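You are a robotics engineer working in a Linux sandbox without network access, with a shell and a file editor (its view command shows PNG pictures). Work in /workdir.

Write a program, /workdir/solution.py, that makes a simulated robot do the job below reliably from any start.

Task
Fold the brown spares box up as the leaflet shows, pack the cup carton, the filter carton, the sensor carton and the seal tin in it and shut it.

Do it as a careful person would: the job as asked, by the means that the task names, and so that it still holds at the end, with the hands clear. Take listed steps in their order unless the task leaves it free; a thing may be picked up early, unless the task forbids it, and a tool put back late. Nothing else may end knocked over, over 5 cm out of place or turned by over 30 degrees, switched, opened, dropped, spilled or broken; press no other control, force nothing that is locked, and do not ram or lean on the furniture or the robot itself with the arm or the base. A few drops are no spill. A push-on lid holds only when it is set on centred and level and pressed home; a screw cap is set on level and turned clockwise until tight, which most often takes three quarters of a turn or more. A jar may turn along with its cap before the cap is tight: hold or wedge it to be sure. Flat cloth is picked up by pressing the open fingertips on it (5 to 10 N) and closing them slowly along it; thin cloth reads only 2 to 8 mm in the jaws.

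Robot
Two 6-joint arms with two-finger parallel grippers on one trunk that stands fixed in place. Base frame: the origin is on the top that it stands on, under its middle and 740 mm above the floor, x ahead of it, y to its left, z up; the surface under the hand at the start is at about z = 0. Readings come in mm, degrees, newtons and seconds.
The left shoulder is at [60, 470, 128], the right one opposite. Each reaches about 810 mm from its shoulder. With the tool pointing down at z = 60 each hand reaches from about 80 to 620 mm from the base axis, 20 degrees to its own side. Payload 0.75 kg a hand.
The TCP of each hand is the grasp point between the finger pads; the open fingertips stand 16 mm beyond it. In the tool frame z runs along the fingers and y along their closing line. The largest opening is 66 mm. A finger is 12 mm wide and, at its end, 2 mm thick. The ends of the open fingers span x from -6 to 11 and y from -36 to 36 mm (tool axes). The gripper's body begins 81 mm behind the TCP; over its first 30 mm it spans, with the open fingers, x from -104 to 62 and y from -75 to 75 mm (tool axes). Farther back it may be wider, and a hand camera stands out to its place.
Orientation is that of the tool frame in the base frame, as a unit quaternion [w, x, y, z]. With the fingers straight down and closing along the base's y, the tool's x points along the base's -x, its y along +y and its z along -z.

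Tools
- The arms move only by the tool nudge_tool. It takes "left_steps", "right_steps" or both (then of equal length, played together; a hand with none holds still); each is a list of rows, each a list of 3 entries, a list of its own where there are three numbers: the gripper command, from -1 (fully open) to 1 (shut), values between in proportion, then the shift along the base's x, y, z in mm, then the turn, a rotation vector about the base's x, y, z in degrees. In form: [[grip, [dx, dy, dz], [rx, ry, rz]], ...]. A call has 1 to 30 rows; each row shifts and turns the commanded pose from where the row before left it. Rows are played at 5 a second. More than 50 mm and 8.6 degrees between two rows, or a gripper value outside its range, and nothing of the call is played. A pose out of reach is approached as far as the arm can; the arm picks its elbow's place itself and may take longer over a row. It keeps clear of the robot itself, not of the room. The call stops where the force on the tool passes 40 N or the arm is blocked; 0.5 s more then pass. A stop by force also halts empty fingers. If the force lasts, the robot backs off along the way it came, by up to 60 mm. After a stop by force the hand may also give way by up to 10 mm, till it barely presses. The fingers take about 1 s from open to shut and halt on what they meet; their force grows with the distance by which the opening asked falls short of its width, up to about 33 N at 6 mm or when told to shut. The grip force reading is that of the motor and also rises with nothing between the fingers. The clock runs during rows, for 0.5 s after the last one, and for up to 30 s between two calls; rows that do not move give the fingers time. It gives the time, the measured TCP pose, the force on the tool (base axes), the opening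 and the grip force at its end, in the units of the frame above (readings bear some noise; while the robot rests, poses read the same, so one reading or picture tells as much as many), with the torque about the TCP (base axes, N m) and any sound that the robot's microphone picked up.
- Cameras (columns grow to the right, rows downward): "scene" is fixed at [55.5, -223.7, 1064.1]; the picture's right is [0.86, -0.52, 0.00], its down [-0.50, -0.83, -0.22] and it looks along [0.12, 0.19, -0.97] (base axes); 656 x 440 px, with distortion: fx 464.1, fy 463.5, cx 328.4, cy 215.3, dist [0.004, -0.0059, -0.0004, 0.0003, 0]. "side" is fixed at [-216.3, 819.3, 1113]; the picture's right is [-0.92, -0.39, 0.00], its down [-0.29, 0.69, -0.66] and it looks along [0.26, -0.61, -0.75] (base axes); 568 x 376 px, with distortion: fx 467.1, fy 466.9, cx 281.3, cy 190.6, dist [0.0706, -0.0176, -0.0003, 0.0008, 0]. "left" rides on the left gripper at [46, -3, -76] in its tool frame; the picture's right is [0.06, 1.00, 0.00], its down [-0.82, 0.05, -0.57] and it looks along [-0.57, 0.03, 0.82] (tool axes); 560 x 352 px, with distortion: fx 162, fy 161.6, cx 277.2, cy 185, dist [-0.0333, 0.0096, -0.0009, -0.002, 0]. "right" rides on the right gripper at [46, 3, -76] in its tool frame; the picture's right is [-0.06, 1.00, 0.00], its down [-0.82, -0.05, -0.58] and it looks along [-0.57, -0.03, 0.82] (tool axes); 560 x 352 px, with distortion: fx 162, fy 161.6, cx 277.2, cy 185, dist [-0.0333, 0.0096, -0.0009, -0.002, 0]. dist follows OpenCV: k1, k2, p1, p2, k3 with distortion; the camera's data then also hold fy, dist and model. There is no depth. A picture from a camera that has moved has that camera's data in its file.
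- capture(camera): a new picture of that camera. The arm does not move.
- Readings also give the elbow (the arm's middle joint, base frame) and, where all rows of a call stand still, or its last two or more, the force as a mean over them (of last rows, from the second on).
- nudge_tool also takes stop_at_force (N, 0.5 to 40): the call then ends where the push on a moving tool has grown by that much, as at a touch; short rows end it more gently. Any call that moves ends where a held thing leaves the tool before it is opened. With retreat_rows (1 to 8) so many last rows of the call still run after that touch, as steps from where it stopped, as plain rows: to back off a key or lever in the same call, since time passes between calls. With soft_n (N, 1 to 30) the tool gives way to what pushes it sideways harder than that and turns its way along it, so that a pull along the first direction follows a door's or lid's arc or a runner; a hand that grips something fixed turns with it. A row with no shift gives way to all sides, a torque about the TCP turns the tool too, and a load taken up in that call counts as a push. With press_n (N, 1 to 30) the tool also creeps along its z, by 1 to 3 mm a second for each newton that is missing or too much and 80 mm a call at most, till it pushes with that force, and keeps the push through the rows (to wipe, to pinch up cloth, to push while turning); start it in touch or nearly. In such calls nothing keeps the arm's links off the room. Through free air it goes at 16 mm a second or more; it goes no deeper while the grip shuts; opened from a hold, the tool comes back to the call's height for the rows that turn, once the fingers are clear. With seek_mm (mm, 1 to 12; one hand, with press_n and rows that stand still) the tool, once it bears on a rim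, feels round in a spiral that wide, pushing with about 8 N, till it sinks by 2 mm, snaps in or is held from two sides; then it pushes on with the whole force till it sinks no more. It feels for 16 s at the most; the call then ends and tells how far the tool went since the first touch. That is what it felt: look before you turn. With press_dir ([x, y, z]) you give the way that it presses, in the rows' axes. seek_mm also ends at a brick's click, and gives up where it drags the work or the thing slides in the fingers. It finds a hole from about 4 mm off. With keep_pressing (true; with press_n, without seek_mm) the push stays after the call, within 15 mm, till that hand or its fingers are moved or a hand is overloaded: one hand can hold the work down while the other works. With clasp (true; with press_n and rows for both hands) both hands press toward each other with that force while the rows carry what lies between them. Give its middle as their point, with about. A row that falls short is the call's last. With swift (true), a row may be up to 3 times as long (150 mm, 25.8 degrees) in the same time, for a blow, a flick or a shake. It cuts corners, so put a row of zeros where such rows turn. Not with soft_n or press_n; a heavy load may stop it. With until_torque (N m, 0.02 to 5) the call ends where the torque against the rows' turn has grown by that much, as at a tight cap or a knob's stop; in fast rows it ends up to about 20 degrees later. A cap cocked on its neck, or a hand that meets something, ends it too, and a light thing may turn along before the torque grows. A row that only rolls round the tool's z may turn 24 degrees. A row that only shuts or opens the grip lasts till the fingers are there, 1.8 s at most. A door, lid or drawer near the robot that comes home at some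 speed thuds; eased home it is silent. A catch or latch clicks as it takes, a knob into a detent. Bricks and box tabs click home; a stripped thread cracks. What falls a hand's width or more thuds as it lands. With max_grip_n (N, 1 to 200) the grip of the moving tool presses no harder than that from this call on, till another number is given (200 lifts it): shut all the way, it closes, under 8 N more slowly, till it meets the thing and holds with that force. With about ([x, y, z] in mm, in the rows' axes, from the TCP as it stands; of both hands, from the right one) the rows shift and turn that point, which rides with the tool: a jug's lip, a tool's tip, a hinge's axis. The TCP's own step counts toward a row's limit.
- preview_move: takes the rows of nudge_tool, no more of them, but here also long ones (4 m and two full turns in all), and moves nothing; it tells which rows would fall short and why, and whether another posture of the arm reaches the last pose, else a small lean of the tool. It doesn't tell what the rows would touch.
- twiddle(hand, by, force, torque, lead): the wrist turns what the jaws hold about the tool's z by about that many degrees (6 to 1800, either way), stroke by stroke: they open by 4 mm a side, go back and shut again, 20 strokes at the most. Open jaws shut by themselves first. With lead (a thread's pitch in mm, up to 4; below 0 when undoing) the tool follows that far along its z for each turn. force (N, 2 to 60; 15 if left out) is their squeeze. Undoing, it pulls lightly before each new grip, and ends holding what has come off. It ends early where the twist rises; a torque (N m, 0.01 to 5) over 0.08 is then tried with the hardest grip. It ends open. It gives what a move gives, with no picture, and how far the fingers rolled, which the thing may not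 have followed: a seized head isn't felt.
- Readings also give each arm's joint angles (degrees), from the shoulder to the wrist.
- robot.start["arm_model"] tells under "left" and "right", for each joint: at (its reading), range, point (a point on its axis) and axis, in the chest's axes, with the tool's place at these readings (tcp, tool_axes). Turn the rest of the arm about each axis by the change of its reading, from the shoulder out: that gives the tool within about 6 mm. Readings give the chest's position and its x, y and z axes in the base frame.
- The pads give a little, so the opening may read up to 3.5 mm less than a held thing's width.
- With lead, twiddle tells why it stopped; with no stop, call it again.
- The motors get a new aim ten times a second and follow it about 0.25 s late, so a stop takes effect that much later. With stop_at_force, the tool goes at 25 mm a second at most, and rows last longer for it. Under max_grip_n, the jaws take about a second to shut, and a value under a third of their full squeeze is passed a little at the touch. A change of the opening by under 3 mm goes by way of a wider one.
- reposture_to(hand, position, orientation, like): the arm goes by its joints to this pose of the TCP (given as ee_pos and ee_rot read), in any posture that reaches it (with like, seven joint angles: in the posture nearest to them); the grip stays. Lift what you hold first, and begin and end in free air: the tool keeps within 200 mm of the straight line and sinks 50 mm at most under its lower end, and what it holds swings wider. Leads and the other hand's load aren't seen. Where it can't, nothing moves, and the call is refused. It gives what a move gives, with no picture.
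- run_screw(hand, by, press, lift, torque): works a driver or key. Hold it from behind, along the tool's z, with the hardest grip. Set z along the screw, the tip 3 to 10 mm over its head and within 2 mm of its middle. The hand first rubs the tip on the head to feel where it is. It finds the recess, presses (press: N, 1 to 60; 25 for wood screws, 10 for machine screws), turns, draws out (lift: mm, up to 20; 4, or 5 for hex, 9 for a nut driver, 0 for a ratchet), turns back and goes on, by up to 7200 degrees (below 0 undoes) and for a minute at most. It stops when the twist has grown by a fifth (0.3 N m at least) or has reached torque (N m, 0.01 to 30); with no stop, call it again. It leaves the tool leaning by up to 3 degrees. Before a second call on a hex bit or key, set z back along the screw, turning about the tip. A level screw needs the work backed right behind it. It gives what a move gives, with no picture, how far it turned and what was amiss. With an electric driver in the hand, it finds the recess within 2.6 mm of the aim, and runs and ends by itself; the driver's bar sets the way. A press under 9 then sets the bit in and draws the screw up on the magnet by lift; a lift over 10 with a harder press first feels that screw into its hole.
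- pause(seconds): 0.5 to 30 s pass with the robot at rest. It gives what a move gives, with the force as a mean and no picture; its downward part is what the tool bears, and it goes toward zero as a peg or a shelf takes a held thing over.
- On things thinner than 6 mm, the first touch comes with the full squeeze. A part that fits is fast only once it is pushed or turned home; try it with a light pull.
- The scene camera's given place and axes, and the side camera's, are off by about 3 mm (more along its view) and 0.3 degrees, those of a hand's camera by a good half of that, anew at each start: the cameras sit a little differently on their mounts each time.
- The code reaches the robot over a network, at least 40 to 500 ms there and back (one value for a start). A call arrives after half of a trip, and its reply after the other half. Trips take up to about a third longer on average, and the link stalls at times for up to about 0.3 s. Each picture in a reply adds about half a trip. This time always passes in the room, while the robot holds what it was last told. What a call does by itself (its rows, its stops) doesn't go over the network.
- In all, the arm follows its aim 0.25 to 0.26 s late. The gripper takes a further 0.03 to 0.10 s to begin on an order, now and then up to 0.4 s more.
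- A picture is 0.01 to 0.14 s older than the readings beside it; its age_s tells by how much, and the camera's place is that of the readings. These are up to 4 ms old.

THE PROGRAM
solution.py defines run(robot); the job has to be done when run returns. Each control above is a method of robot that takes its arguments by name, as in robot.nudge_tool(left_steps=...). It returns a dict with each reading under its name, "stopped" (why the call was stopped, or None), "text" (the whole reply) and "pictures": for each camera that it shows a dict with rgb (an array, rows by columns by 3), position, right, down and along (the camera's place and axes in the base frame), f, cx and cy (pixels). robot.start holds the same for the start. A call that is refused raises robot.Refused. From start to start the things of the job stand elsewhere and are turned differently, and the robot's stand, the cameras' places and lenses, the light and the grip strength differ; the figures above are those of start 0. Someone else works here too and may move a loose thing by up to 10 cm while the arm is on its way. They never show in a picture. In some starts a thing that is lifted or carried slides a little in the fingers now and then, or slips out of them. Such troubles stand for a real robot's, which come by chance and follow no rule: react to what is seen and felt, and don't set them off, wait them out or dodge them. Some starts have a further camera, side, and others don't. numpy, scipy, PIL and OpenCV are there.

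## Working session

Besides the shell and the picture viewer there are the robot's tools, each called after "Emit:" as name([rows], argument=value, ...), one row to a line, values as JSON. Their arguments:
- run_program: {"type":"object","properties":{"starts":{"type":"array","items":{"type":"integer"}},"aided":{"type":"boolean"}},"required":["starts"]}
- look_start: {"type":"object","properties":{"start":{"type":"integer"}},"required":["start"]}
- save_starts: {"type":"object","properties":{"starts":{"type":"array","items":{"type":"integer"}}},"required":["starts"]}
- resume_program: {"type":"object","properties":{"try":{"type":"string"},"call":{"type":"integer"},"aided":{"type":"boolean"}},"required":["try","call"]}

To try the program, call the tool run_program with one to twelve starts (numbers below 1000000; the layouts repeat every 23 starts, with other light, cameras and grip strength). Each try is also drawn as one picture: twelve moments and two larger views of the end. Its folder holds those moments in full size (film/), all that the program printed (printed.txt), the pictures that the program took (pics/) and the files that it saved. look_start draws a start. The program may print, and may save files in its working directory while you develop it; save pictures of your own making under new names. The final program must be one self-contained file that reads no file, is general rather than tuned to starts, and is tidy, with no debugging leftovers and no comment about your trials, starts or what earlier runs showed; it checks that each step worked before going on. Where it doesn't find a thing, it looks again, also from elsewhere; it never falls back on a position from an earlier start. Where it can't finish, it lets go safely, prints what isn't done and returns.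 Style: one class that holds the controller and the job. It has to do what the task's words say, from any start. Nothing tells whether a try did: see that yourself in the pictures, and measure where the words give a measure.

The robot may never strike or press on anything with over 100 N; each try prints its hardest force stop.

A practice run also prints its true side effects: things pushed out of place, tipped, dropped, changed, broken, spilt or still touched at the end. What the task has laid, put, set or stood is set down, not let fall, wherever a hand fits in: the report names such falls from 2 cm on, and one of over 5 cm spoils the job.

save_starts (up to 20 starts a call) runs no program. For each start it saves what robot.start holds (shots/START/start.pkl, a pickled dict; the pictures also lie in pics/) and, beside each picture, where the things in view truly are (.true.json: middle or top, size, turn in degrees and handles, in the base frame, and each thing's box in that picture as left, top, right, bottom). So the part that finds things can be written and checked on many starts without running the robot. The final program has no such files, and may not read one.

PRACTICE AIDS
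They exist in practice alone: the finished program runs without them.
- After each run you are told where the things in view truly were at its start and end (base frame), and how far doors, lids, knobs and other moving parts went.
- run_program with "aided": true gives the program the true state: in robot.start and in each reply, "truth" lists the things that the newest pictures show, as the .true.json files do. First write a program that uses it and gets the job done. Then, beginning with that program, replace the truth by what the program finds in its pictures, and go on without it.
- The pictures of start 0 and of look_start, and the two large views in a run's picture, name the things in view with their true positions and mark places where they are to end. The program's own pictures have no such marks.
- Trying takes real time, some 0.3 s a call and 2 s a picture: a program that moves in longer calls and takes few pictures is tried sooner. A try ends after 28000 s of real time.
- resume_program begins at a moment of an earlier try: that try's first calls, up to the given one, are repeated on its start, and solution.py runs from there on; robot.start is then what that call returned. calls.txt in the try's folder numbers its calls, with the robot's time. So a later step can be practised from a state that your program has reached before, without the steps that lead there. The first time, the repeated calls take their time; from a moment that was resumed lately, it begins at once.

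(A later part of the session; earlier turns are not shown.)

```bash
cd /workdir; cat src/a_head.py src/b_arm.py
```

```text
"""Folds the brown spares box as its leaflet shows, packs the four spares in it and shuts it.

Everything is worked out in a frame in which the lid of the flat blank points to the left arm;
where it points to the right arm, readings, pictures and commands are mirrored.
Box frame: origin under the middle of the floor, x across the box, y toward the lid, z up.
"""
from collections import namedtuple
from itertools import product

import cv2
import numpy as np
from scipy.ndimage import map_coordinates
from scipy.spatial.distance import cdist
from scipy.spatial.transform import Rotation

HANDS = ("left", "right")
OTHER = {"left": "right", "right": "left"}
SIGN = {"left": -1, "right": 1}
MIRROR = np.diag([1.0, -1.0, 1.0])
FLANGE = np.array([[0.0, 0.0, 1.0], [0.0, 1.0, 0.0], [-1.0, 0.0, 0.0]])
LIMITS = np.radians([[-170, 170], [-30, 66], [24, 174], [-170, 170], [14, 122], [-170, 170]])
SLACK = np.radians([3.0, 3.0, 4.0, 4.0, 7.0, 4.0])
UPRIGHT = np.radians([0.0, 0.0, 90.0, 0.0, 80.0, 0.0])
REST = np.radians([52.0, -6.0, 84.0, 0.0, 95.0, 0.0])
OPENING = 66.0
TIP = np.array([3.4, 0.0, 16.0])
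STIFFNESS = np.array([115.0, 360.0, 290.0, 60.0, 140.0, 30.0])
LAG = np.array([[0.2, -0.05, 0.2, 0.2, 0.2, 0.25], [-0.2, -0.75, -0.95, -0.2, -0.4, -0.1]])

# Balls (x, y, z, radius) in the tool frame that enclose a finger, from its inner face, and the rest of the hand.
FINGER = np.array([[3, 2, 11, 5], [2, 4, 0, 9], [0, 9, -20, 14], [0, 15, -42, 21], [0, 16, -64, 23]], float)
PALM = np.array([[x, y, -92, 22] for x in (-22, 17) for y in (-57, -20, 20, 57)]
                + [[50, 0, -84, 16], [-60, 0, -118, 30], [-95, 0, -124, 32]]
                + [[0, 0, z, 40] for z in (-130, -165, -200)], float)
CARD = 3.0

# name: (parent, first end of the crease, second end, the rest of the outline), all on the flat blank.
# Going from the first end to the second, the panel lies to the left, so a positive turn lifts it.
PANELS = {
    "floor": (None, (-96.5, -71.5), (96.5, -71.5), [(96.5, 71.5), (-96.5, 71.5)]),
    "front": ("floor", (97.0, -71.5), (-97.0, -71.5), [(-97.0, -120.0), (97.0, -120.0)]),
    "rim": ("front", (93.5, -120.0), (-93.5, -120.0), [(-93.2, -126.7), (93.2, -126.7)]),
    "inner": ("rim", (93.2, -126.7), (-93.2, -126.7), [(-90.5, -172.0), (90.5, -172.0)]),
    "back": ("floor", (-96.0, 71.5), (96.0, 71.5), [(96.0, 119.5), (-96.0, 119.5)]),
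    "lid": ("back", (-92.0, 119.5), (92.0, 119.5), [(92.0, 252.8), (-92.0, 252.8)]),
    "flap": ("lid", (-87.0, 252.8), (87.0, 252.8), [(75.0, 292.5), (-75.0, 292.5)]),
    "side+": ("floor", (96.5, 68.5), (96.5, -68.5), [(144.7, -68.5), (144.7, 68.5)]),
    "front ear+": ("side+", (142.3, -68.5), (100.0, -68.5), [(100.0, -128.3), (132.5, -128.3), (142.3, -107.0)]),
    "back ear+": ("side+", (100.0, 68.5), (142.3, 68.5), [(142.3, 103.0), (133.5, 123.5), (100.0, 123.5)]),
    "wing+": ("lid", (92.0, 244.5), (92.0, 125.5),
              [(101.0, 128.5), (112.0, 139.0), (123.0, 153.0), (132.5, 168.0), (132.5, 229.5)]),
}
PANELS.update({
    name[:-1] + "-": (parent.replace("+", "-"), (-b[0], b[1]), (-a[0], a[1]), [(-x, y) for x, y in rest[::-1]])
    for name, (parent, a, b, rest) in PANELS.items() if name.endswith("+")})
CREASES = [name for name in PANELS if name != "floor"]

# Layout of the estimated state. An arm: joint offsets, shift and turn of its foot, sag of three
# joints, shift and turn of its camera. A fixed camera: shift and turn. The box: x, y, yaw. (mm, degrees)
SPREAD = {
    "left": [1.0, 1.0, 1.0, 3.0, 2.0, 2.0, 3.0, 3.0, 1.5, 0.4, 0.4, 0.2, 0.3, 0.4, 0.2, 1.5, 1.5, 1.5, 0.2, 0.2, 0.2],
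    "scene": [3.0, 3.0, 5.0, 0.35, 0.35, 0.35],
    "box": [100.0, 100.0, 30.0],
}
SPREAD.update(right=SPREAD["left"], side=SPREAD["scene"], **{name: [0.3] for name in CREASES})
SLOT = {}
for _name, _spread in SPREAD.items():
    _first = sum(len(v) for v in SLOT.values())
    SLOT[_name] = np.arange(_first, _first + len(_spread))


def turn(vector):
    """Rotation matrix of a rotation vector in degrees."""
    return cv2.Rodrigues(np.radians(np.asarray(vector, float)))[0]


def turn_of(matrix):
    """Rotation vector in degrees of a rotation matrix."""
    return Rotation.from_matrix(matrix).as_rotvec(degrees=True)


def about(axis, angle):
    """Rotation matrix about the x, y or z axis (0, 1, 2) by an angle in radians."""
    c, s = np.cos(angle), np.sin(angle)
    if axis == 0:
        return np.array([[1, 0, 0], [0, c, -s], [0, s, c]])
    if axis == 1:
        return np.array([[c, 0, s], [0, 1, 0], [-s, 0, c]])
    return np.array([[c, -s, 0], [s, c, 0], [0, 0, 1]])


def unit(vector):
    vector = np.asarray(vector, float)
    return vector / (np.linalg.norm(vector, axis=-1, keepdims=True) + 1e-12)


def aim(along, closing):
    """Tool orientation with the fingers along one direction and their closing line nearest another."""
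    z = unit(along)
    y = unit(closing - np.dot(closing, z) * z)
    return np.array([np.cross(y, z), y, z]).T


def lean(across, along, closing):
    """Orientation of a tool that points down, its body leaning toward +x and +y by these angles."""
    return aim([-np.tan(np.radians(across)), -np.tan(np.radians(along)), -1.0], np.asarray(closing, float))


Stop = namedtuple("Stop", "point rotation finger opening push", defaults=[(0.0, 0.0, 0.0)])


class Trouble(Exception):
    """A step that cannot be carried out."""


class BoxJob:
    """The controller of both arms, the estimate of where everything is, and the job itself."""

    def __init__(self, robot):
        self.robot = robot
        self.mirrored = False
        spread = np.concatenate([SPREAD[name] for name in SLOT])
        self.state = np.zeros(len(spread))
        self.cover = np.diag(spread ** 2)
        self.joints, self.width, self.force = {}, {}, {}
        self.order, self.goal = {}, {}
        self.grip = {hand: OPENING for hand in HANDS}
        self.way = {hand: np.zeros(6) for hand in HANDS}
        self.lead = {hand: np.zeros(6) for hand in HANDS}
        self.lag = {hand: LAG.copy() for hand in HANDS}
        self.pushing = {hand: np.zeros(3) for hand in HANDS}
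        self.heard = []
        self.holding = {}
        self.leaflet = None
        self.edges = self.edge_points()
        self.read(robot.start)

    # ------------------------------------------------------------------ kinematics

    @staticmethod
    def chain(hand, q):
        """Nominal pose of the TCP, with a point on each joint's axis and the axes."""
        s = SIGN[hand]
        shoulder = np.array([60.0, -470.0 * s, 128.0])
        r1 = about(2, s * q[0])
        r2 = r1 @ about(1, q[1])
        r3 = r2 @ about(1, q[2] - np.pi / 2)
        r4 = r3 @ about(0, s * q[3])
        r5 = r4 @ about(1, q[4])
        elbow = shoulder + r2 @ [60.0, 0.0, 300.0]
        wrist = elbow + 300.0 * r3[:, 0]
        points = np.array([shoulder, shoulder, elbow, wrist, wrist, wrist])
        axes = np.array([s * r1[:, 2], r1[:, 1], r1[:, 1], s * r3[:, 0], r4[:, 1], s * r5[:, 0]])
        return wrist + 200.0 * r5[:, 0], r5 @ about(0, s * q[5]) @ FLANGE, points, axes

    @staticmethod
    def inverse(hand, position, rotation, near):
        """Nominal joint angles for a pose of the TCP, with the wrist as near as may be to the given angles."""
        s = SIGN[hand]
        wrist = position - 200.0 * rotation[:, 2] - [60.0, -470.0 * s, 128.0]
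        upper, crank = np.hypot(60.0, 300.0), np.arctan2(60.0, 300.0)
        bend = np.arccos(np.clip((wrist @ wrist - upper ** 2 - 300.0 ** 2) / (600.0 * upper), -1.0, 1.0))
        waist = np.arctan2(wrist[1], wrist[0])
        lift = (np.arctan2(np.hypot(wrist[0], wrist[1]), wrist[2]) - crank
                - np.arctan2(300.0 * np.sin(bend), upper + 300.0 * np.cos(bend)))
        m = (about(2, waist) @ about(1, lift + bend + crank - np.pi / 2)).T @ rotation @ FLANGE.T
        options = [np.array([s * waist, lift, bend + crank, s * np.arctan2(k * m[1, 0], -k * m[2, 0]),
                             k * np.arccos(np.clip(m[0, 0], -1.0, 1.0)), s * np.arctan2(k * m[0, 1], k * m[0, 2])])
                   for k in (1, -1)]
        return min(options, key=lambda q: np.abs(q - near)[3:].sum())

    def moments(self, hand, q):
        """Lever of the arm's weight about each joint, as a share of what it is at full stretch."""
        position, rotation, points, axes = self.chain(hand, q)
        palm = position - 110.0 * rotation[:, 2]
        lever = np.cross(np.array([palm, (points[2] + points[3]) / 2, points[2]])[:, None] - points, [0, 0, -1.0])
        lever = (lever * axes).sum(2)
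        return np.array([lever[:, 1].sum() / 1450.0, lever[:2, 2].sum() / 540.0, lever[0, 4] / 90.0])

    def offsets(self, hand, q, state):
        mine = state[SLOT[hand]]
        offset = mine[:6].copy()
        offset[[1, 2, 4]] += mine[12:15] * self.moments(hand, q)
        foot = np.array([60.0, -470.0 * SIGN[hand], 0.0])
        rotation = turn(mine[9:12])
        return np.radians(offset), foot + mine[6:9] - rotation @ foot, rotation

    def tool(self, hand, q=None, state=None):
        """True pose of the TCP at these joint readings."""
        q = self.joints[hand] if q is None else q
        offset, shift, tilt = self.offsets(hand, q, self.state if state is None else state)
        position, rotation = self.chain(hand, q + offset)[:2]
        return shift + tilt @ position, tilt @ rotation

    def solve(self, hand, position, rotation, near):
        """Joint readings at which the TCP truly has this pose."""
        q = near
        for _ in range(2):
            offset, shift, tilt = self.offsets(hand, q, self.state)
            q = self.inverse(hand, tilt.T @ (position - shift), tilt.T @ rotation, q + offset) - offset
        return q

    @staticmethod
    def within_reach(q, slack=0.0):
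        return bool(np.all(q > LIMITS[:, 0] - slack * SLACK) and np.all(q < LIMITS[:, 1] + slack * SLACK))

    # ------------------------------------------------------------------ talking to the robot

    def real(self, hand):
        """The robot's own name for a hand or a camera."""
        return HANDS[1 - HANDS.index(hand)] if self.mirrored and hand in HANDS else hand

    def read(self, reply):
        flip = MIRROR if self.mirrored else np.eye(3)
        for hand in HANDS:
            name = self.real(hand)
            rotation = Rotation.from_quat(np.roll(reply[name + "_ee_rot"], -1)).as_matrix()
            q = np.radians(np.delete(reply[name + "_joint angles"], 2))
            position, axes_now, points, axes = self.chain(hand, q)
            slopes = np.vstack([np.cross(axes, position - points).T / 0.1, np.degrees(axes.T) / 0.14, np.degrees(np.eye(6)) / 0.11])
            misses = np.concatenate([(flip @ reply[name + "_ee_pos"] - position) / 0.1,
                                     turn_of(flip @ rotation @ flip @ axes_now.T) / 0.14, np.zeros(6)])
            self.joints[hand] = q + np.linalg.lstsq(slopes, misses, rcond=None)[0]
            self.width[hand] = reply[name + "_grip_width"]
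            self.force[hand] = flip @ reply[name + "_contact_force"]
        self.heard += [line for line in reply["text"].split("\n") if "click" in line]

    def reposture(self, hand, q):
        """Goes to these joint readings by the joints; afterwards the commanded pose is known exactly."""
        flip = MIRROR if self.mirrored else np.eye(3)
        position, rotation = self.chain(hand, q)[:2]
        quaternion = np.roll(Rotation.from_matrix(flip @ rotation @ flip).as_quat(), 1)
        self.read(self.robot.reposture_to(hand=self.real(hand), position=(flip @ position).tolist(),
                                          orientation=quaternion.tolist(),
                                          like=np.insert(np.degrees(q), 2, 0.0).tolist()))
        self.order[hand] = q.copy()
        self.goal[hand] = self.joints[hand].copy()
        self.way[hand] = np.zeros(6)

    def friction(self, hand, q, way):
        """By how much each joint's command has to lead it to keep it moving this way."""
        lag = self.lag[hand].copy()
        lag[:, 1] -= np.array([0.3, 2.45]) * self.moments(hand, q)[0]
        return np.radians(lag[0] * (1 + way) / 2 + lag[1] * (1 - way) / 2)

    def yielding(self, hand, q, push):
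        """By how much each joint's command has to lead it for the fingertips to push with this force."""
        position, rotation, points, axes = self.chain(hand, q)
        torque = np.cross(axes, position + rotation @ TIP - points) @ push / 1000.0
        return torque / STIFFNESS

    def rows_for(self, hand, track):
        """The robot's rows for a track, with each joint's command leading it by its friction and by the push."""
        flip = MIRROR if self.mirrored else np.eye(3)
        rows = []
        for q, opening, push in track:
            lead = self.yielding(hand, q, push)
            change = np.degrees(q + lead - self.goal[hand] - self.lead[hand])
            self.way[hand] = np.clip(self.way[hand] + change / 0.06, -1.0, 1.0)
            order = q + lead + self.friction(hand, q, self.way[hand])
            before, after = self.chain(hand, self.order[hand]), self.chain(hand, order)
            shift, twist = flip @ (after[0] - before[0]), turn_of(flip @ after[1] @ before[1].T @ flip)
            parts = int(max(np.linalg.norm(shift) / 49.0, np.linalg.norm(twist) / 8.5)) + 1
            grip = float(np.clip(1.0 - 2.0 * opening / OPENING, -1.0, 1.0))
            rows += [[grip, (shift / parts).tolist(), (twist / parts).tolist()]] * parts
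            self.goal[hand], self.lead[hand], self.order[hand], self.grip[hand] = q, lead, order, opening
        return rows

    def play(self, tracks, free=False, **options):
        """Plays tracks of (joint readings, opening, push); moves through free air teach the joints' friction."""
        before_all = dict(self.joints)
        rows = {self.real(hand) + "_steps": self.rows_for(hand, track) for hand, track in tracks.items()}
        count = max(map(len, rows.values()))
        for mine in rows.values():
            mine += [[mine[-1][0], [0.0] * 3, [0.0] * 3]] * (count - len(mine))
        for first in range(0, count, 30):
            reply = self.robot.nudge_tool(**{key: mine[first:first + 30] for key, mine in rows.items()}, **options)
            self.read(reply)
            if reply["stopped"] or "out of reach" in reply["text"]:
                self.log("STOP", reply["text"])
                raise Trouble("a move was cut short")
        for hand in tracks if free else ():
            short = np.degrees(self.goal[hand] - self.joints[hand])
            moved = np.degrees(np.abs(self.joints[hand] - before_all[hand])) > 0.1
            for row, way in enumerate((1, -1)):
                self.lag[hand][row] += 0.6 * np.clip(short, -0.6, 0.6) * (self.way[hand] == way) * (moved | (short * way > 0))

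    # ------------------------------------------------------------------ moves

    def box_pose(self, state=None):
        x, y, yaw = (self.state if state is None else state)[SLOT["box"]]
        return np.array([x, y, 0.0]), about(2, np.radians(yaw))

    def place(self, point, rotation, finger=0, opening=0.0):
        """Pose of the TCP that brings a fingertip (+1, -1; 0 for the middle) to a point of the box frame."""
        origin, yaw = self.box_pose()
        return origin + yaw @ (point - rotation @ (TIP + [0.0, finger * opening / 2, 0.0])), yaw @ rotation

    def fingertip(self, hand, finger=0):
        """Where a fingertip is, in the box frame."""
        origin, yaw = self.box_pose()
        position, rotation = self.tool(hand)
        return yaw.T @ (position + rotation @ (TIP + [0.0, finger * self.width[hand] / 2, 0.0]) - origin)

    def track(self, hand, stops, step=12.0):
        """Rows through stops of (pose, opening, push in the base frame), in straight lines of the fingertips."""
        q, opening, push = self.goal[hand], self.grip[hand], self.pushing[hand]
        position, rotation = self.tool(hand, q)
        rows = []
        for (new_position, new_rotation), new_opening, new_push in stops:
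            tip, new_tip = position + rotation @ TIP, new_position + new_rotation @ TIP
            swing = turn_of(new_rotation @ rotation.T)
            count = int(max(np.linalg.norm(new_tip - tip) / step, np.linalg.norm(swing) / min(6.5, step / 2),
                            abs(new_opening - opening) / 14.0, np.linalg.norm(new_push - push) / 2.5)) + 1
            for share in np.arange(1, count + 1) / count:
                now = turn(swing * share) @ rotation
                q = self.solve(hand, tip + (new_tip - tip) * share - now @ TIP, now, q)
                if not self.within_reach(q, 1.0):
                    raise Trouble(f"the {self.real(hand)} hand cannot reach {np.degrees(q).round()}")
                rows.append((q, opening + (new_opening - opening) * share, push + (new_push - push) * share))
            position, rotation, opening, push = new_position, new_rotation, new_opening, new_push
        self.pushing[hand] = push
        return rows

    def move(self, hand, stops, step=12.0, free=False, **options):
        """Goes through stops of (point, rotation, finger, opening, push), all in the box frame."""
        yaw = self.box_pose()[1]
        stops = [(self.place(*stop[:4]), stop.opening, yaw @ stop.push) for stop in stops]
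        self.play({hand: self.track(hand, stops, step)}, free, **options)

    def swing(self, hand, start, end):
        """Joint readings for the rows that take the joints straight from one posture to another."""
        poses = [self.chain(hand, start + (end - start) * share) for share in np.linspace(0.0, 1.0, 13)]
        count = int(12 * max(max(np.linalg.norm(b[0] - a[0]) / 30.0, np.linalg.norm(turn_of(b[1] @ a[1].T)) / 6.5)
                             for a, b in zip(poses, poses[1:]))) + 1
        return [start + (end - start) * share for share in np.arange(1, count + 1) / count]

    def settle(self, hand, tolerance=0.7, tries=3):
        """Corrects what friction has left of the last move through free air."""
        wanted = self.goal[hand]
        for _ in range(tries):
            (position, rotation), (aim_position, aim_rotation) = self.tool(hand), self.tool(hand, wanted)
            if np.linalg.norm(position + rotation @ TIP - aim_position - aim_rotation @ TIP) < tolerance:
                break
            self.goal[hand] = self.joints[hand]
            self.play({hand: [(wanted, self.grip[hand], np.zeros(3))]}, free=True)
```

```bash
cd /workdir; cat src/c_see.py src/d_room.py
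```

```text
    # ------------------------------------------------------------------ pictures

    def view_of(self, name, picture):
        """A picture with its camera's data, in the working frame."""
        rgb, cx, dist = picture["rgb"], picture["cx"], np.array(picture.get("dist", np.zeros(5)), float)
        position = np.array(picture["position"], float)
        rotation = Rotation.from_matrix(np.array([picture["right"], picture["down"], picture["along"]]).T).as_matrix()
        if self.mirrored:
            rgb, cx, dist = rgb[:, ::-1], rgb.shape[1] - 1 - cx, dist * [1, 1, 1, -1, 1]
            position, rotation = MIRROR @ position, MIRROR @ rotation @ np.diag([-1.0, 1.0, 1.0])
        smooth = cv2.GaussianBlur(np.ascontiguousarray(rgb, np.float32), (0, 0), 0.6)
        light = smooth.mean(2)
        view = {"name": name, "rgb": smooth, "light": light, "dist": dist, "position": position, "rotation": rotation,
                "focus": np.array([picture["f"], picture.get("fy", picture["f"])]), "middle": np.array([cx, picture["cy"]]),
                "brown": (smooth[..., 0] - 0.7 * smooth[..., 1] - 0.3 * smooth[..., 2]) / (light + 20.0),
                "jolt": np.zeros(6), "joints": dict(self.joints), "width": dict(self.width)}
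        if name in HANDS:
            tcp, axes = self.chain(name, self.joints[name])[:2]
            view.update(position=axes.T @ (position - tcp), rotation=axes.T @ rotation)
        return view

    def capture(self, name):
        return self.view_of(name, self.robot.capture(camera=self.real(name))["pictures"][self.real(name)])

    def camera(self, view, state=None):
        """True place and axes of the camera that took a picture."""
        state = self.state if state is None else state
        name = view["name"]
        error = state[SLOT[name]][-6:]
        position, rotation = view["position"] + error[:3], turn(error[3:]) @ view["rotation"]
        if name in HANDS:
            tcp, axes = self.tool(name, view["joints"][name], state)
            position, rotation = tcp + axes @ position, axes @ rotation
        return position + view["jolt"][:3], turn(view["jolt"][3:]) @ rotation

    @staticmethod
    def project(view, camera, points):
        """Pixels of points; NaN for points far outside the field of view."""
        local = (points - camera[0]) @ camera[1]
        depth = np.where(local[..., 2] > 5.0, local[..., 2], np.nan)
        x, y = local[..., 0] / depth, local[..., 1] / depth
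        k, r2 = view["dist"], x * x + y * y
        scale = 1.0 + k[0] * np.minimum(r2, 5.0) + k[1] * np.minimum(r2, 5.0) ** 2
        return np.stack([x * scale + 2 * k[2] * x * y + k[3] * (r2 + 2 * x * x),
                         y * scale + k[2] * (r2 + 2 * y * y) + 2 * k[3] * x * y], -1) * view["focus"] + view["middle"]

    @staticmethod
    def sample(image, pixels, outside=np.nan):
        pixels = np.nan_to_num(pixels, nan=-9.0)
        return map_coordinates(image, [pixels[..., 1], pixels[..., 0]], order=1, cval=outside)

    # ------------------------------------------------------------------ the model of the box

    @staticmethod
    def outline(name):
        _, a, b, rest = PANELS[name]
        return np.array([a, b] + rest)

    def edge_points(self):
        """Points along every panel's outline: panel, place on the blank, outward direction."""
        panel, points, normals = [], [], []
        for index, name in enumerate(PANELS):
            corners = self.outline(name)
            for a, b in zip(corners, np.roll(corners, -1, 0)):
                length = np.linalg.norm(b - a)
                if length > 12.0:
                    along = (b - a) / length
                    for distance in np.linspace(3.0, length - 3.0, int(length / 4.5)):
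                        panel.append(index)
                        points.append([*(a + along * distance), CARD / 2])
                        normals.append([along[1], -along[0], 0.0])
        return np.array(panel), np.array(points), np.array(normals)

    def frames(self, state=None, local=False):
        """For each panel the shift and rotation that take its points on the blank to where they are."""
        state = self.state if state is None else state
        frames = {"floor": (np.zeros(3), np.eye(3)) if local else self.box_pose(state)}
        for name in CREASES:
            parent, a, b, _ = PANELS[name]
            pivot = np.array([*a, CARD / 2])
            fold = turn(unit([b[0] - a[0], b[1] - a[1], 0.0]) * state[SLOT[name][0]])
            shift, rotation = frames[parent]
            frames[name] = (shift + rotation @ (pivot - fold @ pivot), rotation @ fold)
        return frames

    def hits(self, frames, eye, targets):
        """Per panel and sight line, how far along the line from the eye to the target it is met (inf if not)."""
        reach = np.full((len(PANELS), len(targets)), np.inf)
        for index, name in enumerate(PANELS):
            shift, rotation = frames[name]
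            start, lines = (eye - shift) @ rotation, (targets - eye) @ rotation
            corners = self.outline(name)
            sides = np.roll(corners, -1, 0) - corners
            normals = np.stack([sides[:, 1], -sides[:, 0]], 1)
            slopes = np.concatenate([lines[:, :2] @ normals.T, lines[:, 2:], -lines[:, 2:]], 1)
            gaps = np.concatenate([((corners - start[:2]) * normals).sum(1), [CARD - start[2], start[2]]])
            cuts = gaps / np.where(np.abs(slopes) < 1e-9, 1e-9, slopes)
            enter = np.where(slopes <= -1e-9, cuts, 0.0).max(1)
            leave = np.where(slopes > -1e-9, cuts, np.inf).min(1)
            reach[index] = np.where(enter < leave, enter, np.inf)
        return reach

    def seen_edges(self, view, state):
        """The model's edge points that a camera sees, with their pixels, outward directions and what lies behind."""
        camera, frames = self.camera(view, state), self.frames(state)
        panel, points, normals = self.edges
        shifts = np.array([frames[name][0] for name in PANELS])[panel]
        rotations = np.array([frames[name][1] for name in PANELS])[panel]
        points = shifts + np.einsum("nij,nj->ni", rotations, points)
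        normals, faces = np.einsum("nij,nj->ni", rotations, normals), rotations[:, :, 2]
        along = np.cross(faces, normals)
        across = unit(np.cross(along, points - camera[0]))
        across *= np.sign((across * normals).sum(1))[:, None]
        points = points + faces * (CARD / 2 * np.sign((across * faces).sum(1)))[:, None]
        pixels = self.project(view, camera, points)
        height, width = view["light"].shape
        keep = np.all((pixels > 2) & (pixels < [width - 3, height - 3]), 1)
        panel, points, along, across, pixels = panel[keep], points[keep], along[keep], across[keep], pixels[keep]
        grain = np.linalg.norm(points - camera[0], axis=1)[:, None] / view["focus"][0]
        behind = self.hits(frames, camera[0], points + across * np.maximum(2.0 * grain, 1.5)).min(0)
        tangent = unit(self.project(view, camera, points + along) - pixels)
        outward = np.stack([tangent[:, 1], -tangent[:, 0]], 1)
        outward *= np.sign(((self.project(view, camera, points + across) - pixels) * outward).sum(1))[:, None]
        return {"panel": panel, "points": points, "pixels": pixels, "outward": outward, "behind": behind,
                "camera": camera, "frames": frames}

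    def edge_offsets(self, view, edges, radius):
        """How far out along its normal the card truly ends at each edge point, and whether that was seen."""
        steps = np.arange(-radius - 1.5, radius + 1.6, 0.5)
        lines = edges["pixels"][:, None] + steps[None, :, None] * edges["outward"][:, None]
        brown, light = self.sample(view["brown"], lines), self.sample(view["light"], lines, 0.0)
        drop = np.nan_to_num(brown[:, :-6] - brown[:, 6:])
        drop[np.minimum(light[:, :-6], light[:, 6:]) < 62.0] = 0.0
        best = drop.argmax(1)
        found = (drop.max(1) > 0.08) & (best > 0) & (best < drop.shape[1] - 1) & np.isinf(edges["behind"])
        best, rows = np.clip(best, 1, drop.shape[1] - 2), np.arange(len(best))
        a, b, c = drop[rows, best - 1], drop[rows, best], drop[rows, best + 1]
        return steps[3:-3][best] + 0.25 * (a - c) / np.minimum(a - 2 * b + c, -1e-6), found

    def edge_slopes(self, view, edges, state):
        """Change of each edge point's pixel along its normal with the state, and with a jolt of the camera."""
        camera, points, frames = edges["camera"], edges["points"], edges["frames"]
        slope = np.stack([((self.project(view, camera, points + 0.1 * axis) - edges["pixels"]) * edges["outward"]).sum(1)
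                          for axis in np.eye(3)], 1) / 0.1
        by_camera = -np.concatenate([slope, np.radians(np.cross(points - camera[0], slope))], 1)
        by_state = np.zeros((len(points), len(state)))
        for index in SLOT[view["name"]]:
            moved = self.camera(view, state + 0.01 * (np.arange(len(state)) == index))
            by_state[:, index] = by_camera @ np.concatenate([moved[0] - camera[0], turn_of(moved[1] @ camera[1].T)]) / 0.01
        by_state[:, SLOT["box"][:2]] = slope[:, :2]
        by_state[:, SLOT["box"][2]] = np.radians(np.cross(points - frames["floor"][0], slope))[:, 2]
        for index, name in enumerate(PANELS):
            mine = edges["panel"] == index
            while name != "floor":
                parent, a, b, _ = PANELS[name]
                shift, rotation = frames[name]
                lever = np.cross(points[mine] - shift - rotation @ [*a, CARD / 2], slope[mine])
                by_state[mine, SLOT[name][0]] = np.radians(lever @ rotation @ unit([b[0] - a[0], b[1] - a[1], 0.0]))
                name = parent
        return by_state, by_camera

    def fit(self, views, radii=(8, 5, 3, 2)):
        """Fits the state to the card's edges in these pictures. Gives the share of its edges that matched."""
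        size = len(self.state)
        total = size + 6 * len(views)
        prior = np.zeros((total, total))
        prior[:size, :size] = np.linalg.inv(self.cover)
        jolts = [[0.7] * 3 + [0.15] * 3 if view["name"] in HANDS else [0.5] * 3 + [0.02] * 3 for view in views]
        prior[size:, size:] = np.diag(1.0 / np.ravel(jolts) ** 2)
        change = np.zeros(total)
        for radius in radii:
            slopes, offsets, expected = [], [], 0
            state = self.state + change[:size]
            for index, view in enumerate(views):
                view["jolt"] = change[size + 6 * index:size + 6 * index + 6]
                edges = self.seen_edges(view, state)
                offset, found = self.edge_offsets(view, edges, radius)
                by_state, by_camera = self.edge_slopes(view, edges, state)
                slope = np.zeros((len(offset), total))
                slope[:, :size], slope[:, size + 6 * index:size + 6 * index + 6] = by_state, by_camera
                slopes.append(slope[found])
                offsets.append(offset[found])
                view["matched"] = (edges, offset, found)
            slope, offset = np.nan_to_num(np.concatenate(slopes)), np.concatenate(offsets)
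            step, noise = np.zeros(total), max(1.0, radius / 2.5)
            for scale in (3.0, 2.0, 1.5, 1.0, 1.0, 1.0):
                weight = 1.0 / (1.0 + ((offset - slope @ step) / (scale * noise)) ** 2) ** 2 / (1.3 * noise) ** 2
                information = prior + slope.T @ (slope * weight[:, None])
                step = np.linalg.solve(information, slope.T @ (weight * offset) - prior @ change)
            change += step
        self.state = self.state + change[:size]
        self.cover = np.linalg.inv(information)[:size, :size]
        return int((np.abs(offset - slope @ step) < 1.0).sum())

    def loosen(self, **spreads):
        """Allows for things having moved."""
        for name, spread in spreads.items():
            slot = SLOT[name]
            self.cover[slot, slot] += np.square(spread)

    # ------------------------------------------------------------------ room to move

    def balls(self, hand, q, opening):
        """Middles and radii of balls that enclose a hand and its arm, the fingers' first."""
        position, rotation = self.tool(hand, q)
        shoulder, elbow, wrist = self.chain(hand, q)[2][1:4]
        fingers = [(FINGER + [0, opening / 2, 0, 0]) * [1, side, 1, 1] for side in (1, -1)]
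        own = np.vstack(fingers + [PALM])
        crank = shoulder + about(2, SIGN[hand] * q[0]) @ about(1, q[1]) @ [0.0, 0.0, 300.0]
        links = np.vstack([np.linspace(wrist, elbow, 7)[1:], np.linspace(crank, shoulder, 5)[:-1]])
        return np.vstack([position + own[:, :3] @ rotation.T, links]), np.concatenate([own[:, 3], np.full(len(links), 36.0)])

    @staticmethod
    def apart(one, other):
        """Least distance between two sets of balls."""
        return (cdist(one[0], other[0]) - one[1][:, None] - other[1]).min()

    def off_card(self, balls, frames, but=()):
        """Least distance of balls from the panels of the box."""
        least = np.inf
        for name, (shift, rotation) in frames.items():
            if name not in but:
                local, corners = (balls[0] - shift) @ rotation, self.outline(name)
                sides = np.roll(corners, -1, 0) - corners
                beside = ((local[:, None, :2] - corners) * unit(sides[:, ::-1] * [1, -1])).sum(2).max(1)
                above = np.abs(local[:, 2] - CARD / 2) - CARD / 2
                least = min(least, (np.hypot(np.maximum(beside, 0.0), np.maximum(above, 0.0)) - balls[1]).min())
        return least

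    def off_room(self, balls):
        """Least distance of an arm's balls from the walls, the camera's pole, the leaflet and (but for the fingers) the table."""
        middles, radii = balls
        pole = np.hypot(middles[:, 0], middles[:, 1])
        gaps = [590.0 - np.abs(middles[:, 1]), pole - 22.0,
                np.hypot(np.maximum(pole - 48.0, 0.0), np.maximum(middles[:, 2] - 35.0, 0.0))]
        if self.leaflet is not None:
            local = (middles - self.leaflet[0]) @ self.leaflet[1]
            gaps.append(np.linalg.norm(local - np.clip(local, [-210.0, 0.0, -200.0], [210.0, 305.0, 0.0]), axis=1))
        return min((np.min(gaps, 0) - radii).min(), (middles[:, 2] - radii)[2 * len(FINGER):].min())

    def posture(self, hand, stop, near=UPRIGHT):
        """Joint readings for a stop, or None where it is out of reach."""
        position, rotation = self.place(*stop[:4])
        q = self.solve(hand, position, rotation, near)
        return q if self.within_reach(q) and np.linalg.norm(self.tool(hand, q)[0] - position) < 0.5 else None

    def swept(self, hand, stops):
        """The arm's balls at each of these stops, or None where they cannot be reached one from the other."""
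        swept, q = [], None
        for stop in stops:
            before, q = q, self.posture(hand, stop, UPRIGHT if q is None else q)
            if q is None or before is not None and np.abs(q - before).max() > 2.5:
                return None
            swept.append(self.balls(hand, q, stop.opening))
        return swept

    def travel(self, hand, q, opening=None):
        """Takes an arm to these joint readings by the shortest of a few ways that is clear of everything."""
        opening = self.grip[hand] if opening is None else opening
        other, frames = self.balls(OTHER[hand], self.joints[OTHER[hand]], self.width[OTHER[hand]]), self.frames()

        def room(posture):
            balls = self.balls(hand, posture, opening)
            return min(self.apart(balls, other), self.off_room(balls), self.off_card(balls, frames), balls[0][:, 2].min())

        def raised(posture, height):
            position, rotation = self.chain(hand, posture)[:2]
            return self.inverse(hand, position + [0.0, 0.0, height], rotation, posture)

        start = self.goal[hand]
        ways = [[]] + [[raised(start, a), raised(q, b)] for a, b in ((40, 40), (90, 0), (0, 90), (90, 90), (150, 150))]
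        ways += [[raised(start, height), np.append(REST[:3], posture[3:]), raised(q, height)]
                 for height in (30, 100) for posture in (start, q)]
        wanted, best = min(12.0, room(start) - 1.0, room(q) - 1.0), (-np.inf, None)
        for way in filter(lambda way: all(map(self.within_reach, way)), ways):
            legs = list(zip([start] + way, way + [q]))
            least = min(room(a + (b - a) * share) for a, b in legs
                        for share in np.linspace(0.0, 1.0, int(np.abs(b - a) @ [22, 22, 22, 8, 8, 5]) + 2))
            best = max(best, (least, legs), key=lambda entry: entry[0])
            if least >= wanted:
                break
        if best[0] < min(wanted, 0.0):
            raise Trouble(f"no clear way for the {self.real(hand)} arm")
        self.pushing[hand] = np.zeros(3)
        self.play({hand: [(posture, opening, np.zeros(3)) for a, b in best[1] for posture in self.swing(hand, a, b)]}, True)

    # ------------------------------------------------------------------ holding the box down

    def let_go(self, hand):
        """Takes a hand off the card that it holds down."""
        if hand in self.holding:
            stop = self.holding.pop(hand)
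            stop = stop._replace(point=self.fingertip(hand))
            self.move(hand, [stop, stop._replace(point=stop.point + [0.0, 0.0, 8.0])], 4.0)
            self.move(hand, [stop._replace(point=stop.point + [0.0, 0.0, 8.0] - 55.0 * stop.rotation[:, 2])], 25.0, True)

    def withdraw(self, hand):
        self.let_go(hand)
        self.travel(hand, np.append(REST[:5], np.clip(self.goal[hand][5], -1.6, 1.6)))

    def off_shapes(self, balls, shapes):
        """Least distance of an arm, but for its fingertips, from the walls of the box in each of these shapes."""
        keep = np.arange(len(balls[1])) % len(FINGER) + np.arange(len(balls[1])) // (2 * len(FINGER)) * 9 > 0
        return min(self.off_card((balls[0][keep], balls[1][keep]), self.frames(self.shaped(shape)), ("floor",)) for shape in shapes)

    def holds(self, hand, spots, shapes):
        """Ways in which a hand can press on one of these spots with its shut fingers: (stop, balls, room)."""
        origin, yaw = self.box_pose()
        found = []
        for spot in spots:
            home = yaw.T @ ([60.0, -470.0 * SIGN[hand], 0.0] - origin)
            bearing = np.degrees(np.arctan2(home[1] - spot[1], home[0] - spot[0]))
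            for tilt, swing, roll in product((15, 25, 35), (-40, 0, 40), (0, -45, 45, -90, 90, -135, 135)):
                rotation = turn([0, 0, bearing + swing]) @ turn([0, tilt, 0]) @ turn([0, 0, roll - swing]) @ turn([180, 0, 0])
                stop = Stop(np.array([*spot, CARD + 0.1 * tilt]), rotation, 0, 0.0)
                swept = self.swept(hand, [stop._replace(point=stop.point - 60.0 * rotation[:, 2]), stop])
                if swept:
                    room = min(self.off_room(swept[1]), self.off_room(swept[0]), self.off_shapes(swept[1], shapes))
                    found.append((stop, swept[1], room))
        return found

    def choose(self, hand, plans, spots, shapes):
        """The plan with the most room and the other hand's hold for it; None for a hold that it may keep."""
        helper, options = OTHER[hand], []
        for plan in plans:
            swept = self.swept(hand, plan)
            if swept:
                options.append((plan, tuple(map(np.concatenate, zip(*swept))), min(map(self.off_room, swept))))

        def best(holds):
            return max(((min(room, hold_room, self.apart(balls, hold_balls), 25.0) + 0.01 * min(room, 60.0), plan, stop)
                        for plan, balls, room in options for stop, hold_balls, hold_room in holds),
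                       key=lambda entry: entry[0], default=(-np.inf, None, None))

        room, plan, stop = best([(None, self.balls(helper, self.joints[helper], self.width[helper]), np.inf)])
        if spots and not (helper in self.holding and room > 8.0 and cdist([self.fingertip(helper)[:2]], spots).min() < 12.0):
            room, plan, stop = best(self.holds(helper, spots, shapes))
        self.log("hold", helper, np.round(room), stop and (stop.point, stop.rotation[:, 2] * 100, stop.rotation[:, 0] * 100))
        if room < -5.0:
            raise Trouble(f"the {self.real(hand)} hand has no room for its work")
        return plan, stop

    def hold(self, hand, stop, force=22.0):
        """Presses the card down with the shut fingers and stays there."""
        self.let_go(hand)
        self.travel(hand, self.posture(hand, stop._replace(point=stop.point - 60.0 * stop.rotation[:, 2])), 0.0)
        self.move(hand, [stop._replace(point=stop.point + [0.0, 0.0, 8.0])], 20.0)
        self.move(hand, [stop, stop._replace(push=(0.0, 0.0, -force))], 4.0)
        self.holding[hand] = stop

    def prepare(self, hand, plans, spots=(), shapes=({},)):
        """Picks a plan, has the other hand hold the card down at one of the spots and goes to the plan's start."""
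        plan, hold = self.choose(hand, plans, spots, shapes)
        if hold:
            self.withdraw(hand)
            self.hold(OTHER[hand], hold)
        self.let_go(hand)
        self.travel(hand, self.posture(hand, plan[0]), plan[0].opening)
        return plan
```

```bash
cd /workdir; cat src/e_fold.py src/f_lid.py; cat solution.py
```

```text
    # ------------------------------------------------------------------ folding

    def angle(self, name):
        return float(self.state[SLOT[name][0]])

    def assume(self, angles):
        for name, angle in angles.items():
            self.state[SLOT[name]] = angle

    def shaped(self, angles):
        """The state with the creases at these angles."""
        state = self.state.copy()
        for crease, angle in angles.items():
            state[SLOT[crease]] = angle
        return state

    def carried(self, name, stop, angles):
        """A stop given on the flat blank, taken along by a panel when the creases stand at these angles."""
        shift, rotation = self.frames(self.shaped(angles), local=True)[name]
        return stop._replace(point=shift + rotation @ stop.point, rotation=rotation @ stop.rotation,
                             push=rotation @ stop.push)

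    def insist(self, hand, stop, most=16.0):
        """Leads the command on until the fingertip has got to a stop against the card's spring."""
        lead = np.zeros(3)
        for _ in range(3):
            short = stop.point - self.fingertip(hand, stop.finger)
            if np.linalg.norm(short) > 1.5:
                lead += 0.9 * short
                lead *= min(1.0, most / np.linalg.norm(lead))
                self.move(hand, [stop._replace(point=stop.point + lead)], 4.0)

    def start_side(self, sign):
        """Pinches a side's back ear across its width and rolls the side up with it."""
        name = "side" + sign
        s = float(sign + "1")

        def plan(closing):
            above = Stop(np.array([123.8 * s, 95.0, 50.0]), lean(0, 0, [closing, 0, 0]), 0, 50.0)
            held = Stop(np.array([121.2 * s, 95.0, -0.5]), above.rotation, 0, 30.0)
            loose = Stop(np.array([124.0 * s, 95.0, 2.0]), above.rotation, 0, 52.0)
            return ([above] + [above._replace(point=above.point - [0, 0, z]) for z in (38.0, 52.0)]
                    + [self.carried(name, held, {name: angle}) for angle in (0, 10, 20, 30, 40, 48, 55)]
                    + [self.carried(name, loose._replace(point=loose.point + [0, 0, z]), {name: 55}) for z in (0, 8, 30)])

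        stops = self.prepare("left", [plan(1), plan(-1)], [(-20.0 * s, -20.0), (0.0, -20.0), (0.0, -40.0)])
        self.move("left", stops[1:2], free=True)
        self.settle("left", 0.5)
        self.move("left", stops[2:3], 3.0)
        self.st("left", 0, "down")
        pinch = stops[3]._replace(point=stops[3].point - [0, 0, 1.5])
        self.move("left", [pinch._replace(opening=44.0)] + [pinch] * 4, 2.0, max_grip_n=12)
        self.st("left", 0, "shut")
        self.move("left", stops[4:10], 5.0)
        self.robot.pause(seconds=3)
        self.st("left", 0, "up")
        self.move("left", stops[10:], max_grip_n=200)
        self.assume({name: 27.0})
        self.st("left", 0, "off")

    def overfold_side(self, sign):
        """Pushes a side far over the floor and holds it there, so that it springs back to upright."""
        name = "side" + sign
        s = float(sign + "1")

        def plan(closing, v):
            def pushing(angle, lift=0.0):
                edge = self.carried(name, Stop(np.array([(144.7 if angle < 82 else 134.7) * s, v, 0.0]), np.eye(3), 0, 0), {name: angle}).point
                below = min(10.0, edge[2] - 2.0) * (angle < 82) * np.array([0.14 * s, 0.0, 1.0])
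                return Stop(edge - below + [0.0, 0.0, lift], lean(8 * s, 10, [closing, 0, 0]), closing * s,
                            np.interp(angle, [30, 90], [OPENING, 24.0]))
            first = pushing(max(self.angle(name), 20.0))
            first = first._replace(point=first.point + [6.0 * s, 0.0, 0.0])
            return ([first._replace(point=first.point + [0.0, 0.0, 45.0]), first]
                    + [pushing(angle) for angle in (45, 60, 75, 90, 105, 120, 133, 145) if angle > self.angle(name)]
                    + [pushing(angle) for angle in (125, 105, 85, 72)] + [pushing(72, 40.0)])

        stops = self.prepare("left", [plan(closing, v) for closing in (1, -1) for v in (25.0, 45.0)],
                             [(-20.0 * s, -20.0), (0.0, -20.0), (0.0, -40.0)])
        self.move("left", stops[1:2], 15.0, True)
        self.move("left", stops[2:-5], 5.0)
        self.insist("left", stops[-6])
        self.st("left", stops[-6].finger, f"over {stops[-6].point}")
        self.robot.pause(seconds=6)
        self.st("left", stops[-6].finger, "held")
        self.move("left", stops[-5:], 10.0)
        self.assume({name: 86.0})
        self.st("left", 0, "off")

    def fold_ear(self, end, sign):
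        """Pinches an ear of an upright side from above and twists it well past square."""
        name, side = f"{end} ear{sign}", "side" + sign
        s, t = float(sign + "1"), 1.0 if end == "back" else -1.0
        hand = "left" if end == "back" else "right"

        def plan(closing, tilt):
            def at(angle, opening, out=0.0):
                rotation = aim([-s, -tilt * t, 0.0], np.array([0, 0, closing]))
                stop = Stop(np.array([(121.0 + out) * s, (100.5 - 10.0 * tilt) * t, 1.5]), rotation, 0, opening)
                return self.carried(name, stop, {name: angle, side: 88.0})
            now = self.angle(name)
            return ([at(now, 30.0, 50.0), at(now, 30.0), at(now, 0.0)] + [at(angle, 0.0) for angle in np.linspace(now, 138, 8)[1:]]
                    + [at(110, 0.0), at(82, 0.0), at(82, 18.0), at(82, 18.0, 50.0)])

        stops = self.prepare(hand, [plan(closing, tilt) for closing in (1, -1) for tilt in (0.0, 0.2, 0.4)], [(u * s, -v * t) for u in (-55.0, -25.0, 5.0) for v in (20.0, 50.0)])
        self.move(hand, stops[1:2], 15.0, True)
        self.move(hand, stops[2:3] * 3)
        self.st(hand, 0, "shut")
        self.move(hand, stops[3:10], 9.0)
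        self.st(hand, 0, f"over {stops[9].point}")
        self.robot.pause(seconds=5)
        self.st(hand, 0, "held")
        self.move(hand, stops[10:], 12.0)
        self.assume({name: 80.0})
        self.st(hand, 0, "off")

    @staticmethod
    def tipped(stop, pivot, angle):
        """A stop turned about a line across the box that lies on the table at this y."""
        rotation, pivot = turn([angle, 0.0, 0.0]), np.array([0.0, pivot, 0.0])
        return stop._replace(point=pivot + rotation @ (stop.point - pivot), rotation=rotation @ stop.rotation)

    def front_plan(self, closing, u=50.0):
        """One finger lifts the front from below and rolls the inner wall over; the other then backs the front wall."""
        def at(front, over, reach, tilt, opening=None, push=(0.0, 0.0, 0.0), gap=0.0):
            inner = max(min(over / 2, 12.0), over - 96.0)
            angles = {"front": front, "rim": over - inner, "inner": inner}
            tip = self.carried("inner", Stop(np.array([u, -126.7 - reach, 0.0]), np.eye(3), 0, 0.0), angles).point
            if opening is None:
                opening = (tip[1] + 73.0 + gap) / np.cos(np.radians(tilt))
            return Stop(tip, lean(0, -tilt, [0, closing, 0]), closing, opening, push)

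        under = Stop(np.array([u, -150.0, 5.0]), lean(0, -38, [0, closing, 0]), closing, 0.0)
        rising = [at(front, 22, 45.3, 38, 0.0) for front in (22, 32, 42)]
        return ([under._replace(point=under.point + [0.0, -45.0, 40.0]), under._replace(point=under.point + [0.0, -15.0, 8.0]), under]
                + [stop._replace(point=stop.point + [0.0, 10.0, -24.0]) for stop in rising]
                + [at(55, 16, 24, 38, 0.0), at(70, 16, 31, 38, 20.0), at(84, 18, 36, 38, 50.0), at(89, 50, 37, 38, 64.0, (0, 2, -2)),
                   at(90, 85, 37, 36, None, (0, 3, -6)), at(90, 108, 37, 24, None, (0, 3, -8)),
                   at(89, 125, 37, 14, None, (0, -5, -9), 8.0), at(89, 142, 37, 6, None, (0, -9, -7), 9.0),
                   at(89, 157, 37, 0, None, (0, -11, -3), 9.0)])

    def fold_front(self):
        """Tips the blank up by a side to get a finger under the front, then folds the front wall over the ears."""
        def lifting(closing):
            pinch = Stop(np.array([96.5, 18.0, 22.0]), lean(0, 30, [closing, 0, 0]), 0, 0.0)
            above = pinch._replace(point=pinch.point - 55.0 * pinch.rotation[:, 2], opening=30.0)
            return [above, pinch._replace(opening=30.0), pinch, self.tipped(pinch, 292.0, -9.0)]

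        self.withdraw("right")
        lift = self.prepare("left", [lifting(1), lifting(-1)])
        self.move("left", lift[1:2], 15.0, True)
        self.move("left", lift[2:3] * 3)
        self.move("left", lift[3:], 8.0)
        self.st("left", 0, "lifted")
        stops = self.prepare("right", [self.front_plan(1), self.front_plan(-1)])
        self.move("right", stops[1:3], 10.0, True)
        self.st("right", 0, "under")
        self.move("left", [lift[2], lift[2]._replace(push=(0.0, 0.0, -18.0))], 6.0)
        self.st("left", 0, "down")
        self.save("f1")
        self.roll_front(stops[0].finger)

    def roll_front(self, closing):
        stops = self.front_plan(closing)
        for stop in stops[3:]:
            self.move("right", [stop], 6.0)
            self.st("right", closing, f"{stop.point} {stop.opening:.0f}")
            self.sync()
        self.save("f2")
        z = self.fingertip("right", closing)[2]
        pinch = Stop(np.array([50.0, -68.2, z]), lean(0, 0, [0, closing, 0]), 0, 0.0)
        for w in (26.0, 20.0, 15.0, 10.0, 0.0):
            self.move("right", [pinch._replace(opening=w, point=pinch.point + [0, max(w, 10) / 2 - 4.8, 0])] * 2, 6.0)
            self.st("right", 0, f"pinched {w} {self.heard}")
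        self.robot.pause(seconds=4)
        self.st("right", 0, f"pinched {self.heard}")
        self.save("f3")
        if not self.heard:
            for up in (6, 12, 18):
                self.move("right", [pinch._replace(push=(0, 0, up))] * 3, 4.0)
                self.st("right", 0, f"up {up} {self.heard}")
        self.move("right", [pinch._replace(opening=22.0, push=(0, 0, 0))] * 3)
        self.st("right", 0, f"open {self.heard}")
        self.save("f4")

    # ------------------------------------------------------------------ the lid

    def release(self, hand, opening=30.0):
        """Opens the fingers where they are and draws them back."""
        rotation = self.box_pose()[1].T @ self.tool(hand, self.goal[hand])[1]
        stop = Stop(self.fingertip(hand), rotation, 0, opening)
        self.move(hand, [stop, stop])
        self.move(hand, [stop._replace(point=stop.point - 55.0 * rotation[:, 2])], 20.0, True)

    def raise_back(self):
        """Tips the box forward by a side to get a finger under the lid, then pushes the back wall upright."""
        def lifting(closing):
            pinch = Stop(np.array([96.5, 30.0, 24.0]), lean(0, -22, [closing, 0, 0]), 0, 0.0)
            above = pinch._replace(point=pinch.point - 55.0 * pinch.rotation[:, 2], opening=30.0)
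            return [above, pinch._replace(opening=30.0), pinch, self.tipped(pinch, -72.0, 12.0)]

        def plan(closing):
            def at(back, lid, v, offset=(0.0, 0.0, 0.0)):
                tip = self.carried("flap", Stop(np.array([40.0, v, 0.0]), np.eye(3), 0, 0.0), {"back": back, "lid": lid, "flap": 2.0}).point
                return Stop(tip + offset, lean(0, 36, [closing, 0, 0]), 0, 0.0)
            under = Stop(np.array([40.0, 270.0, 12.0]), lean(0, 36, [closing, 0, 0]), 0, 0.0)
            return ([under._replace(point=under.point + [0.0, 45.0, 45.0]), under._replace(point=under.point + [0.0, 20.0, 8.0]), under]
                    + [at(back, 7.0, 292.5, (0.0, -10.0, -26.0)) for back in (14, 24, 36, 48, 60)]
                    + [at(back, lid, 266.0, (0.0, 4.0, 0.0)) for back, lid in ((70, 7), (80, 7), (90, 9))])

        lift = self.prepare("right", [lifting(1)])
        self.move("right", lift[1:2], 15.0, True)
        self.move("right", lift[2:3] * 3)
        self.move("right", lift[3:], 8.0)
        self.st("right", 0, "lifted")
        stops = self.prepare("left", [plan(1), plan(-1)])
        self.move("left", stops[1:3], 10.0, True)
        self.st("left", 0, "under")
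        self.move("right", [lift[2], lift[2]._replace(push=(0.0, 0.0, -18.0))], 6.0)
        self.st("right", 0, "down")
        self.sync()
        for stop in stops[3:]:
            self.move("left", [stop], 8.0)
            self.st("left", 0, f"{stop.point}")
        self.robot.pause(seconds=6)
        self.move("left", [stops[-3], stops[-5]._replace(point=stops[-5].point + [0.0, 35.0, 0.0])], 12.0)
        self.st("left", 0, "off")
        self.release("right")
        self.assume({"back": 52.0})

    def twist_wing(self, sign):
        """Pinches a wing at its top corner and twists it past square."""
        name, s = "wing" + sign, float(sign + "1")

        def plan(closing, tilt):
            rotation = aim([-s * np.sin(np.radians(tilt)), -np.cos(np.radians(tilt)), 0.0], np.array([0, 0, closing]))

            def at(angle, opening, back=0.0):
                return self.carried(name, Stop(np.array([105.0 * s, 205.0, 1.5]) - back * rotation[:, 2], rotation, 0, opening), {name: angle})
            now = self.angle(name)
            return ([at(now, 45.0, 65.0), at(now, 45.0), at(now, 0.0)] + [at(angle, 0.0) for angle in np.linspace(now, 132, 8)[1:]]
                    + [at(100, 0.0), at(72, 0.0), at(72, 22.0), at(72, 22.0, 65.0)])

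        stops = self.prepare("left", [plan(closing, tilt) for closing in (1, -1) for tilt in (35, 45)],
                             [(u, v) for u in (-30.0, 0.0, 30.0) for v in (0.0, 25.0)])
        self.move("left", stops[1:2], 15.0, True)
        self.move("left", stops[2:3] * 4)
        for stop in stops[3:10]:
            self.move("left", [stop], 9.0)
            self.st("left", 0, f"{stop.point}")
        self.robot.pause(seconds=6)
        self.st("left", 0, "held")
        self.move("left", stops[10:], 12.0)
        self.assume({name: 70.0})
        self.st("left", 0, "off")

    def press_wing(self, sign):
        """Takes the lid and a bent wing between the fingers and presses the wing nearly flat on the lid."""
        name, s = "wing" + sign, float(sign + "1")

        def plan(closing, tilt):
            def at(angle, extra=0.0, back=0.0):
                half = np.radians(90.0 - angle / 2)
                inward, across = np.array([-s * np.cos(half), 0.0, np.sin(half)]), np.array([s * np.sin(half), 0.0, np.cos(half)])
                rotation = aim(np.sin(np.radians(tilt)) * inward - [0.0, np.cos(np.radians(tilt)), 0.0], closing * across)
                reach = 30.0 - 6.0 * np.cos(np.radians(tilt)) * np.cos(half)
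                point = np.array([92.0 * s, 208.0, 1.5]) + inward * (27.0 * np.cos(half) - 4.0) - back * rotation[:, 2]
                return self.carried("lid", Stop(point, rotation, 0, min(2 * reach * np.sin(half) + 3.0 + extra, OPENING)), {})
            now = self.angle(name)
            return ([at(now, 14.0, 65.0), at(now, 14.0)] + [at(angle) for angle in np.linspace(now, 168, 8)]
                    + [at(130, 4.0), at(100, 14.0), at(100, 14.0, 65.0)])

        stops = self.prepare("left", [plan(closing, tilt) for closing in (1, -1) for tilt in (25, 35)],
                             [(u, v) for u in (-30.0, 0.0, 30.0) for v in (0.0, 25.0)])
        self.move("left", stops[1:2], 15.0, True)
        for stop in stops[2:10]:
            self.move("left", [stop], 7.0)
            self.st("left", 0, f"{stop.point} {stop.opening:.0f}")
        self.robot.pause(seconds=7)
        self.st("left", 0, "held")
        self.move("left", stops[10:], 12.0)
        self.assume({name: 98.0})
        self.st("left", 0, "off")
import os; os.environ['OMP_NUM_THREADS']='1'; os.environ['OPENBLAS_NUM_THREADS']='1'
import sys; sys.path.insert(0,'/workdir')
from dev import *
from kin import orient
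def run(robot):
    j=Dev(robot); j.load('026_start10','a'); j.sync()
    j.assume({'front':90,'rim':82,'inner':98})
    j.release('left'); j.withdraw('left')
    c=1 if j.tool('right')[1][1,1]>0 else -1
    pinch=Stop(A([48.,-68.2,18.]),lean(0,0,[0,c,0]),0,0.)
    j.move('right',[pinch]*4); j.state[SLOT['box']]=[195,25,0]; j.move('right',[pinch],10); j.st('right'); j.sync()
    j.release('right'); j.save('a')
    j.raise_back(); j.sync(); j.save('b')
    j.twist_wing('+'); j.sync(); j.save('c')
    j.press_wing('+'); j.sync(); j.save('d')
```

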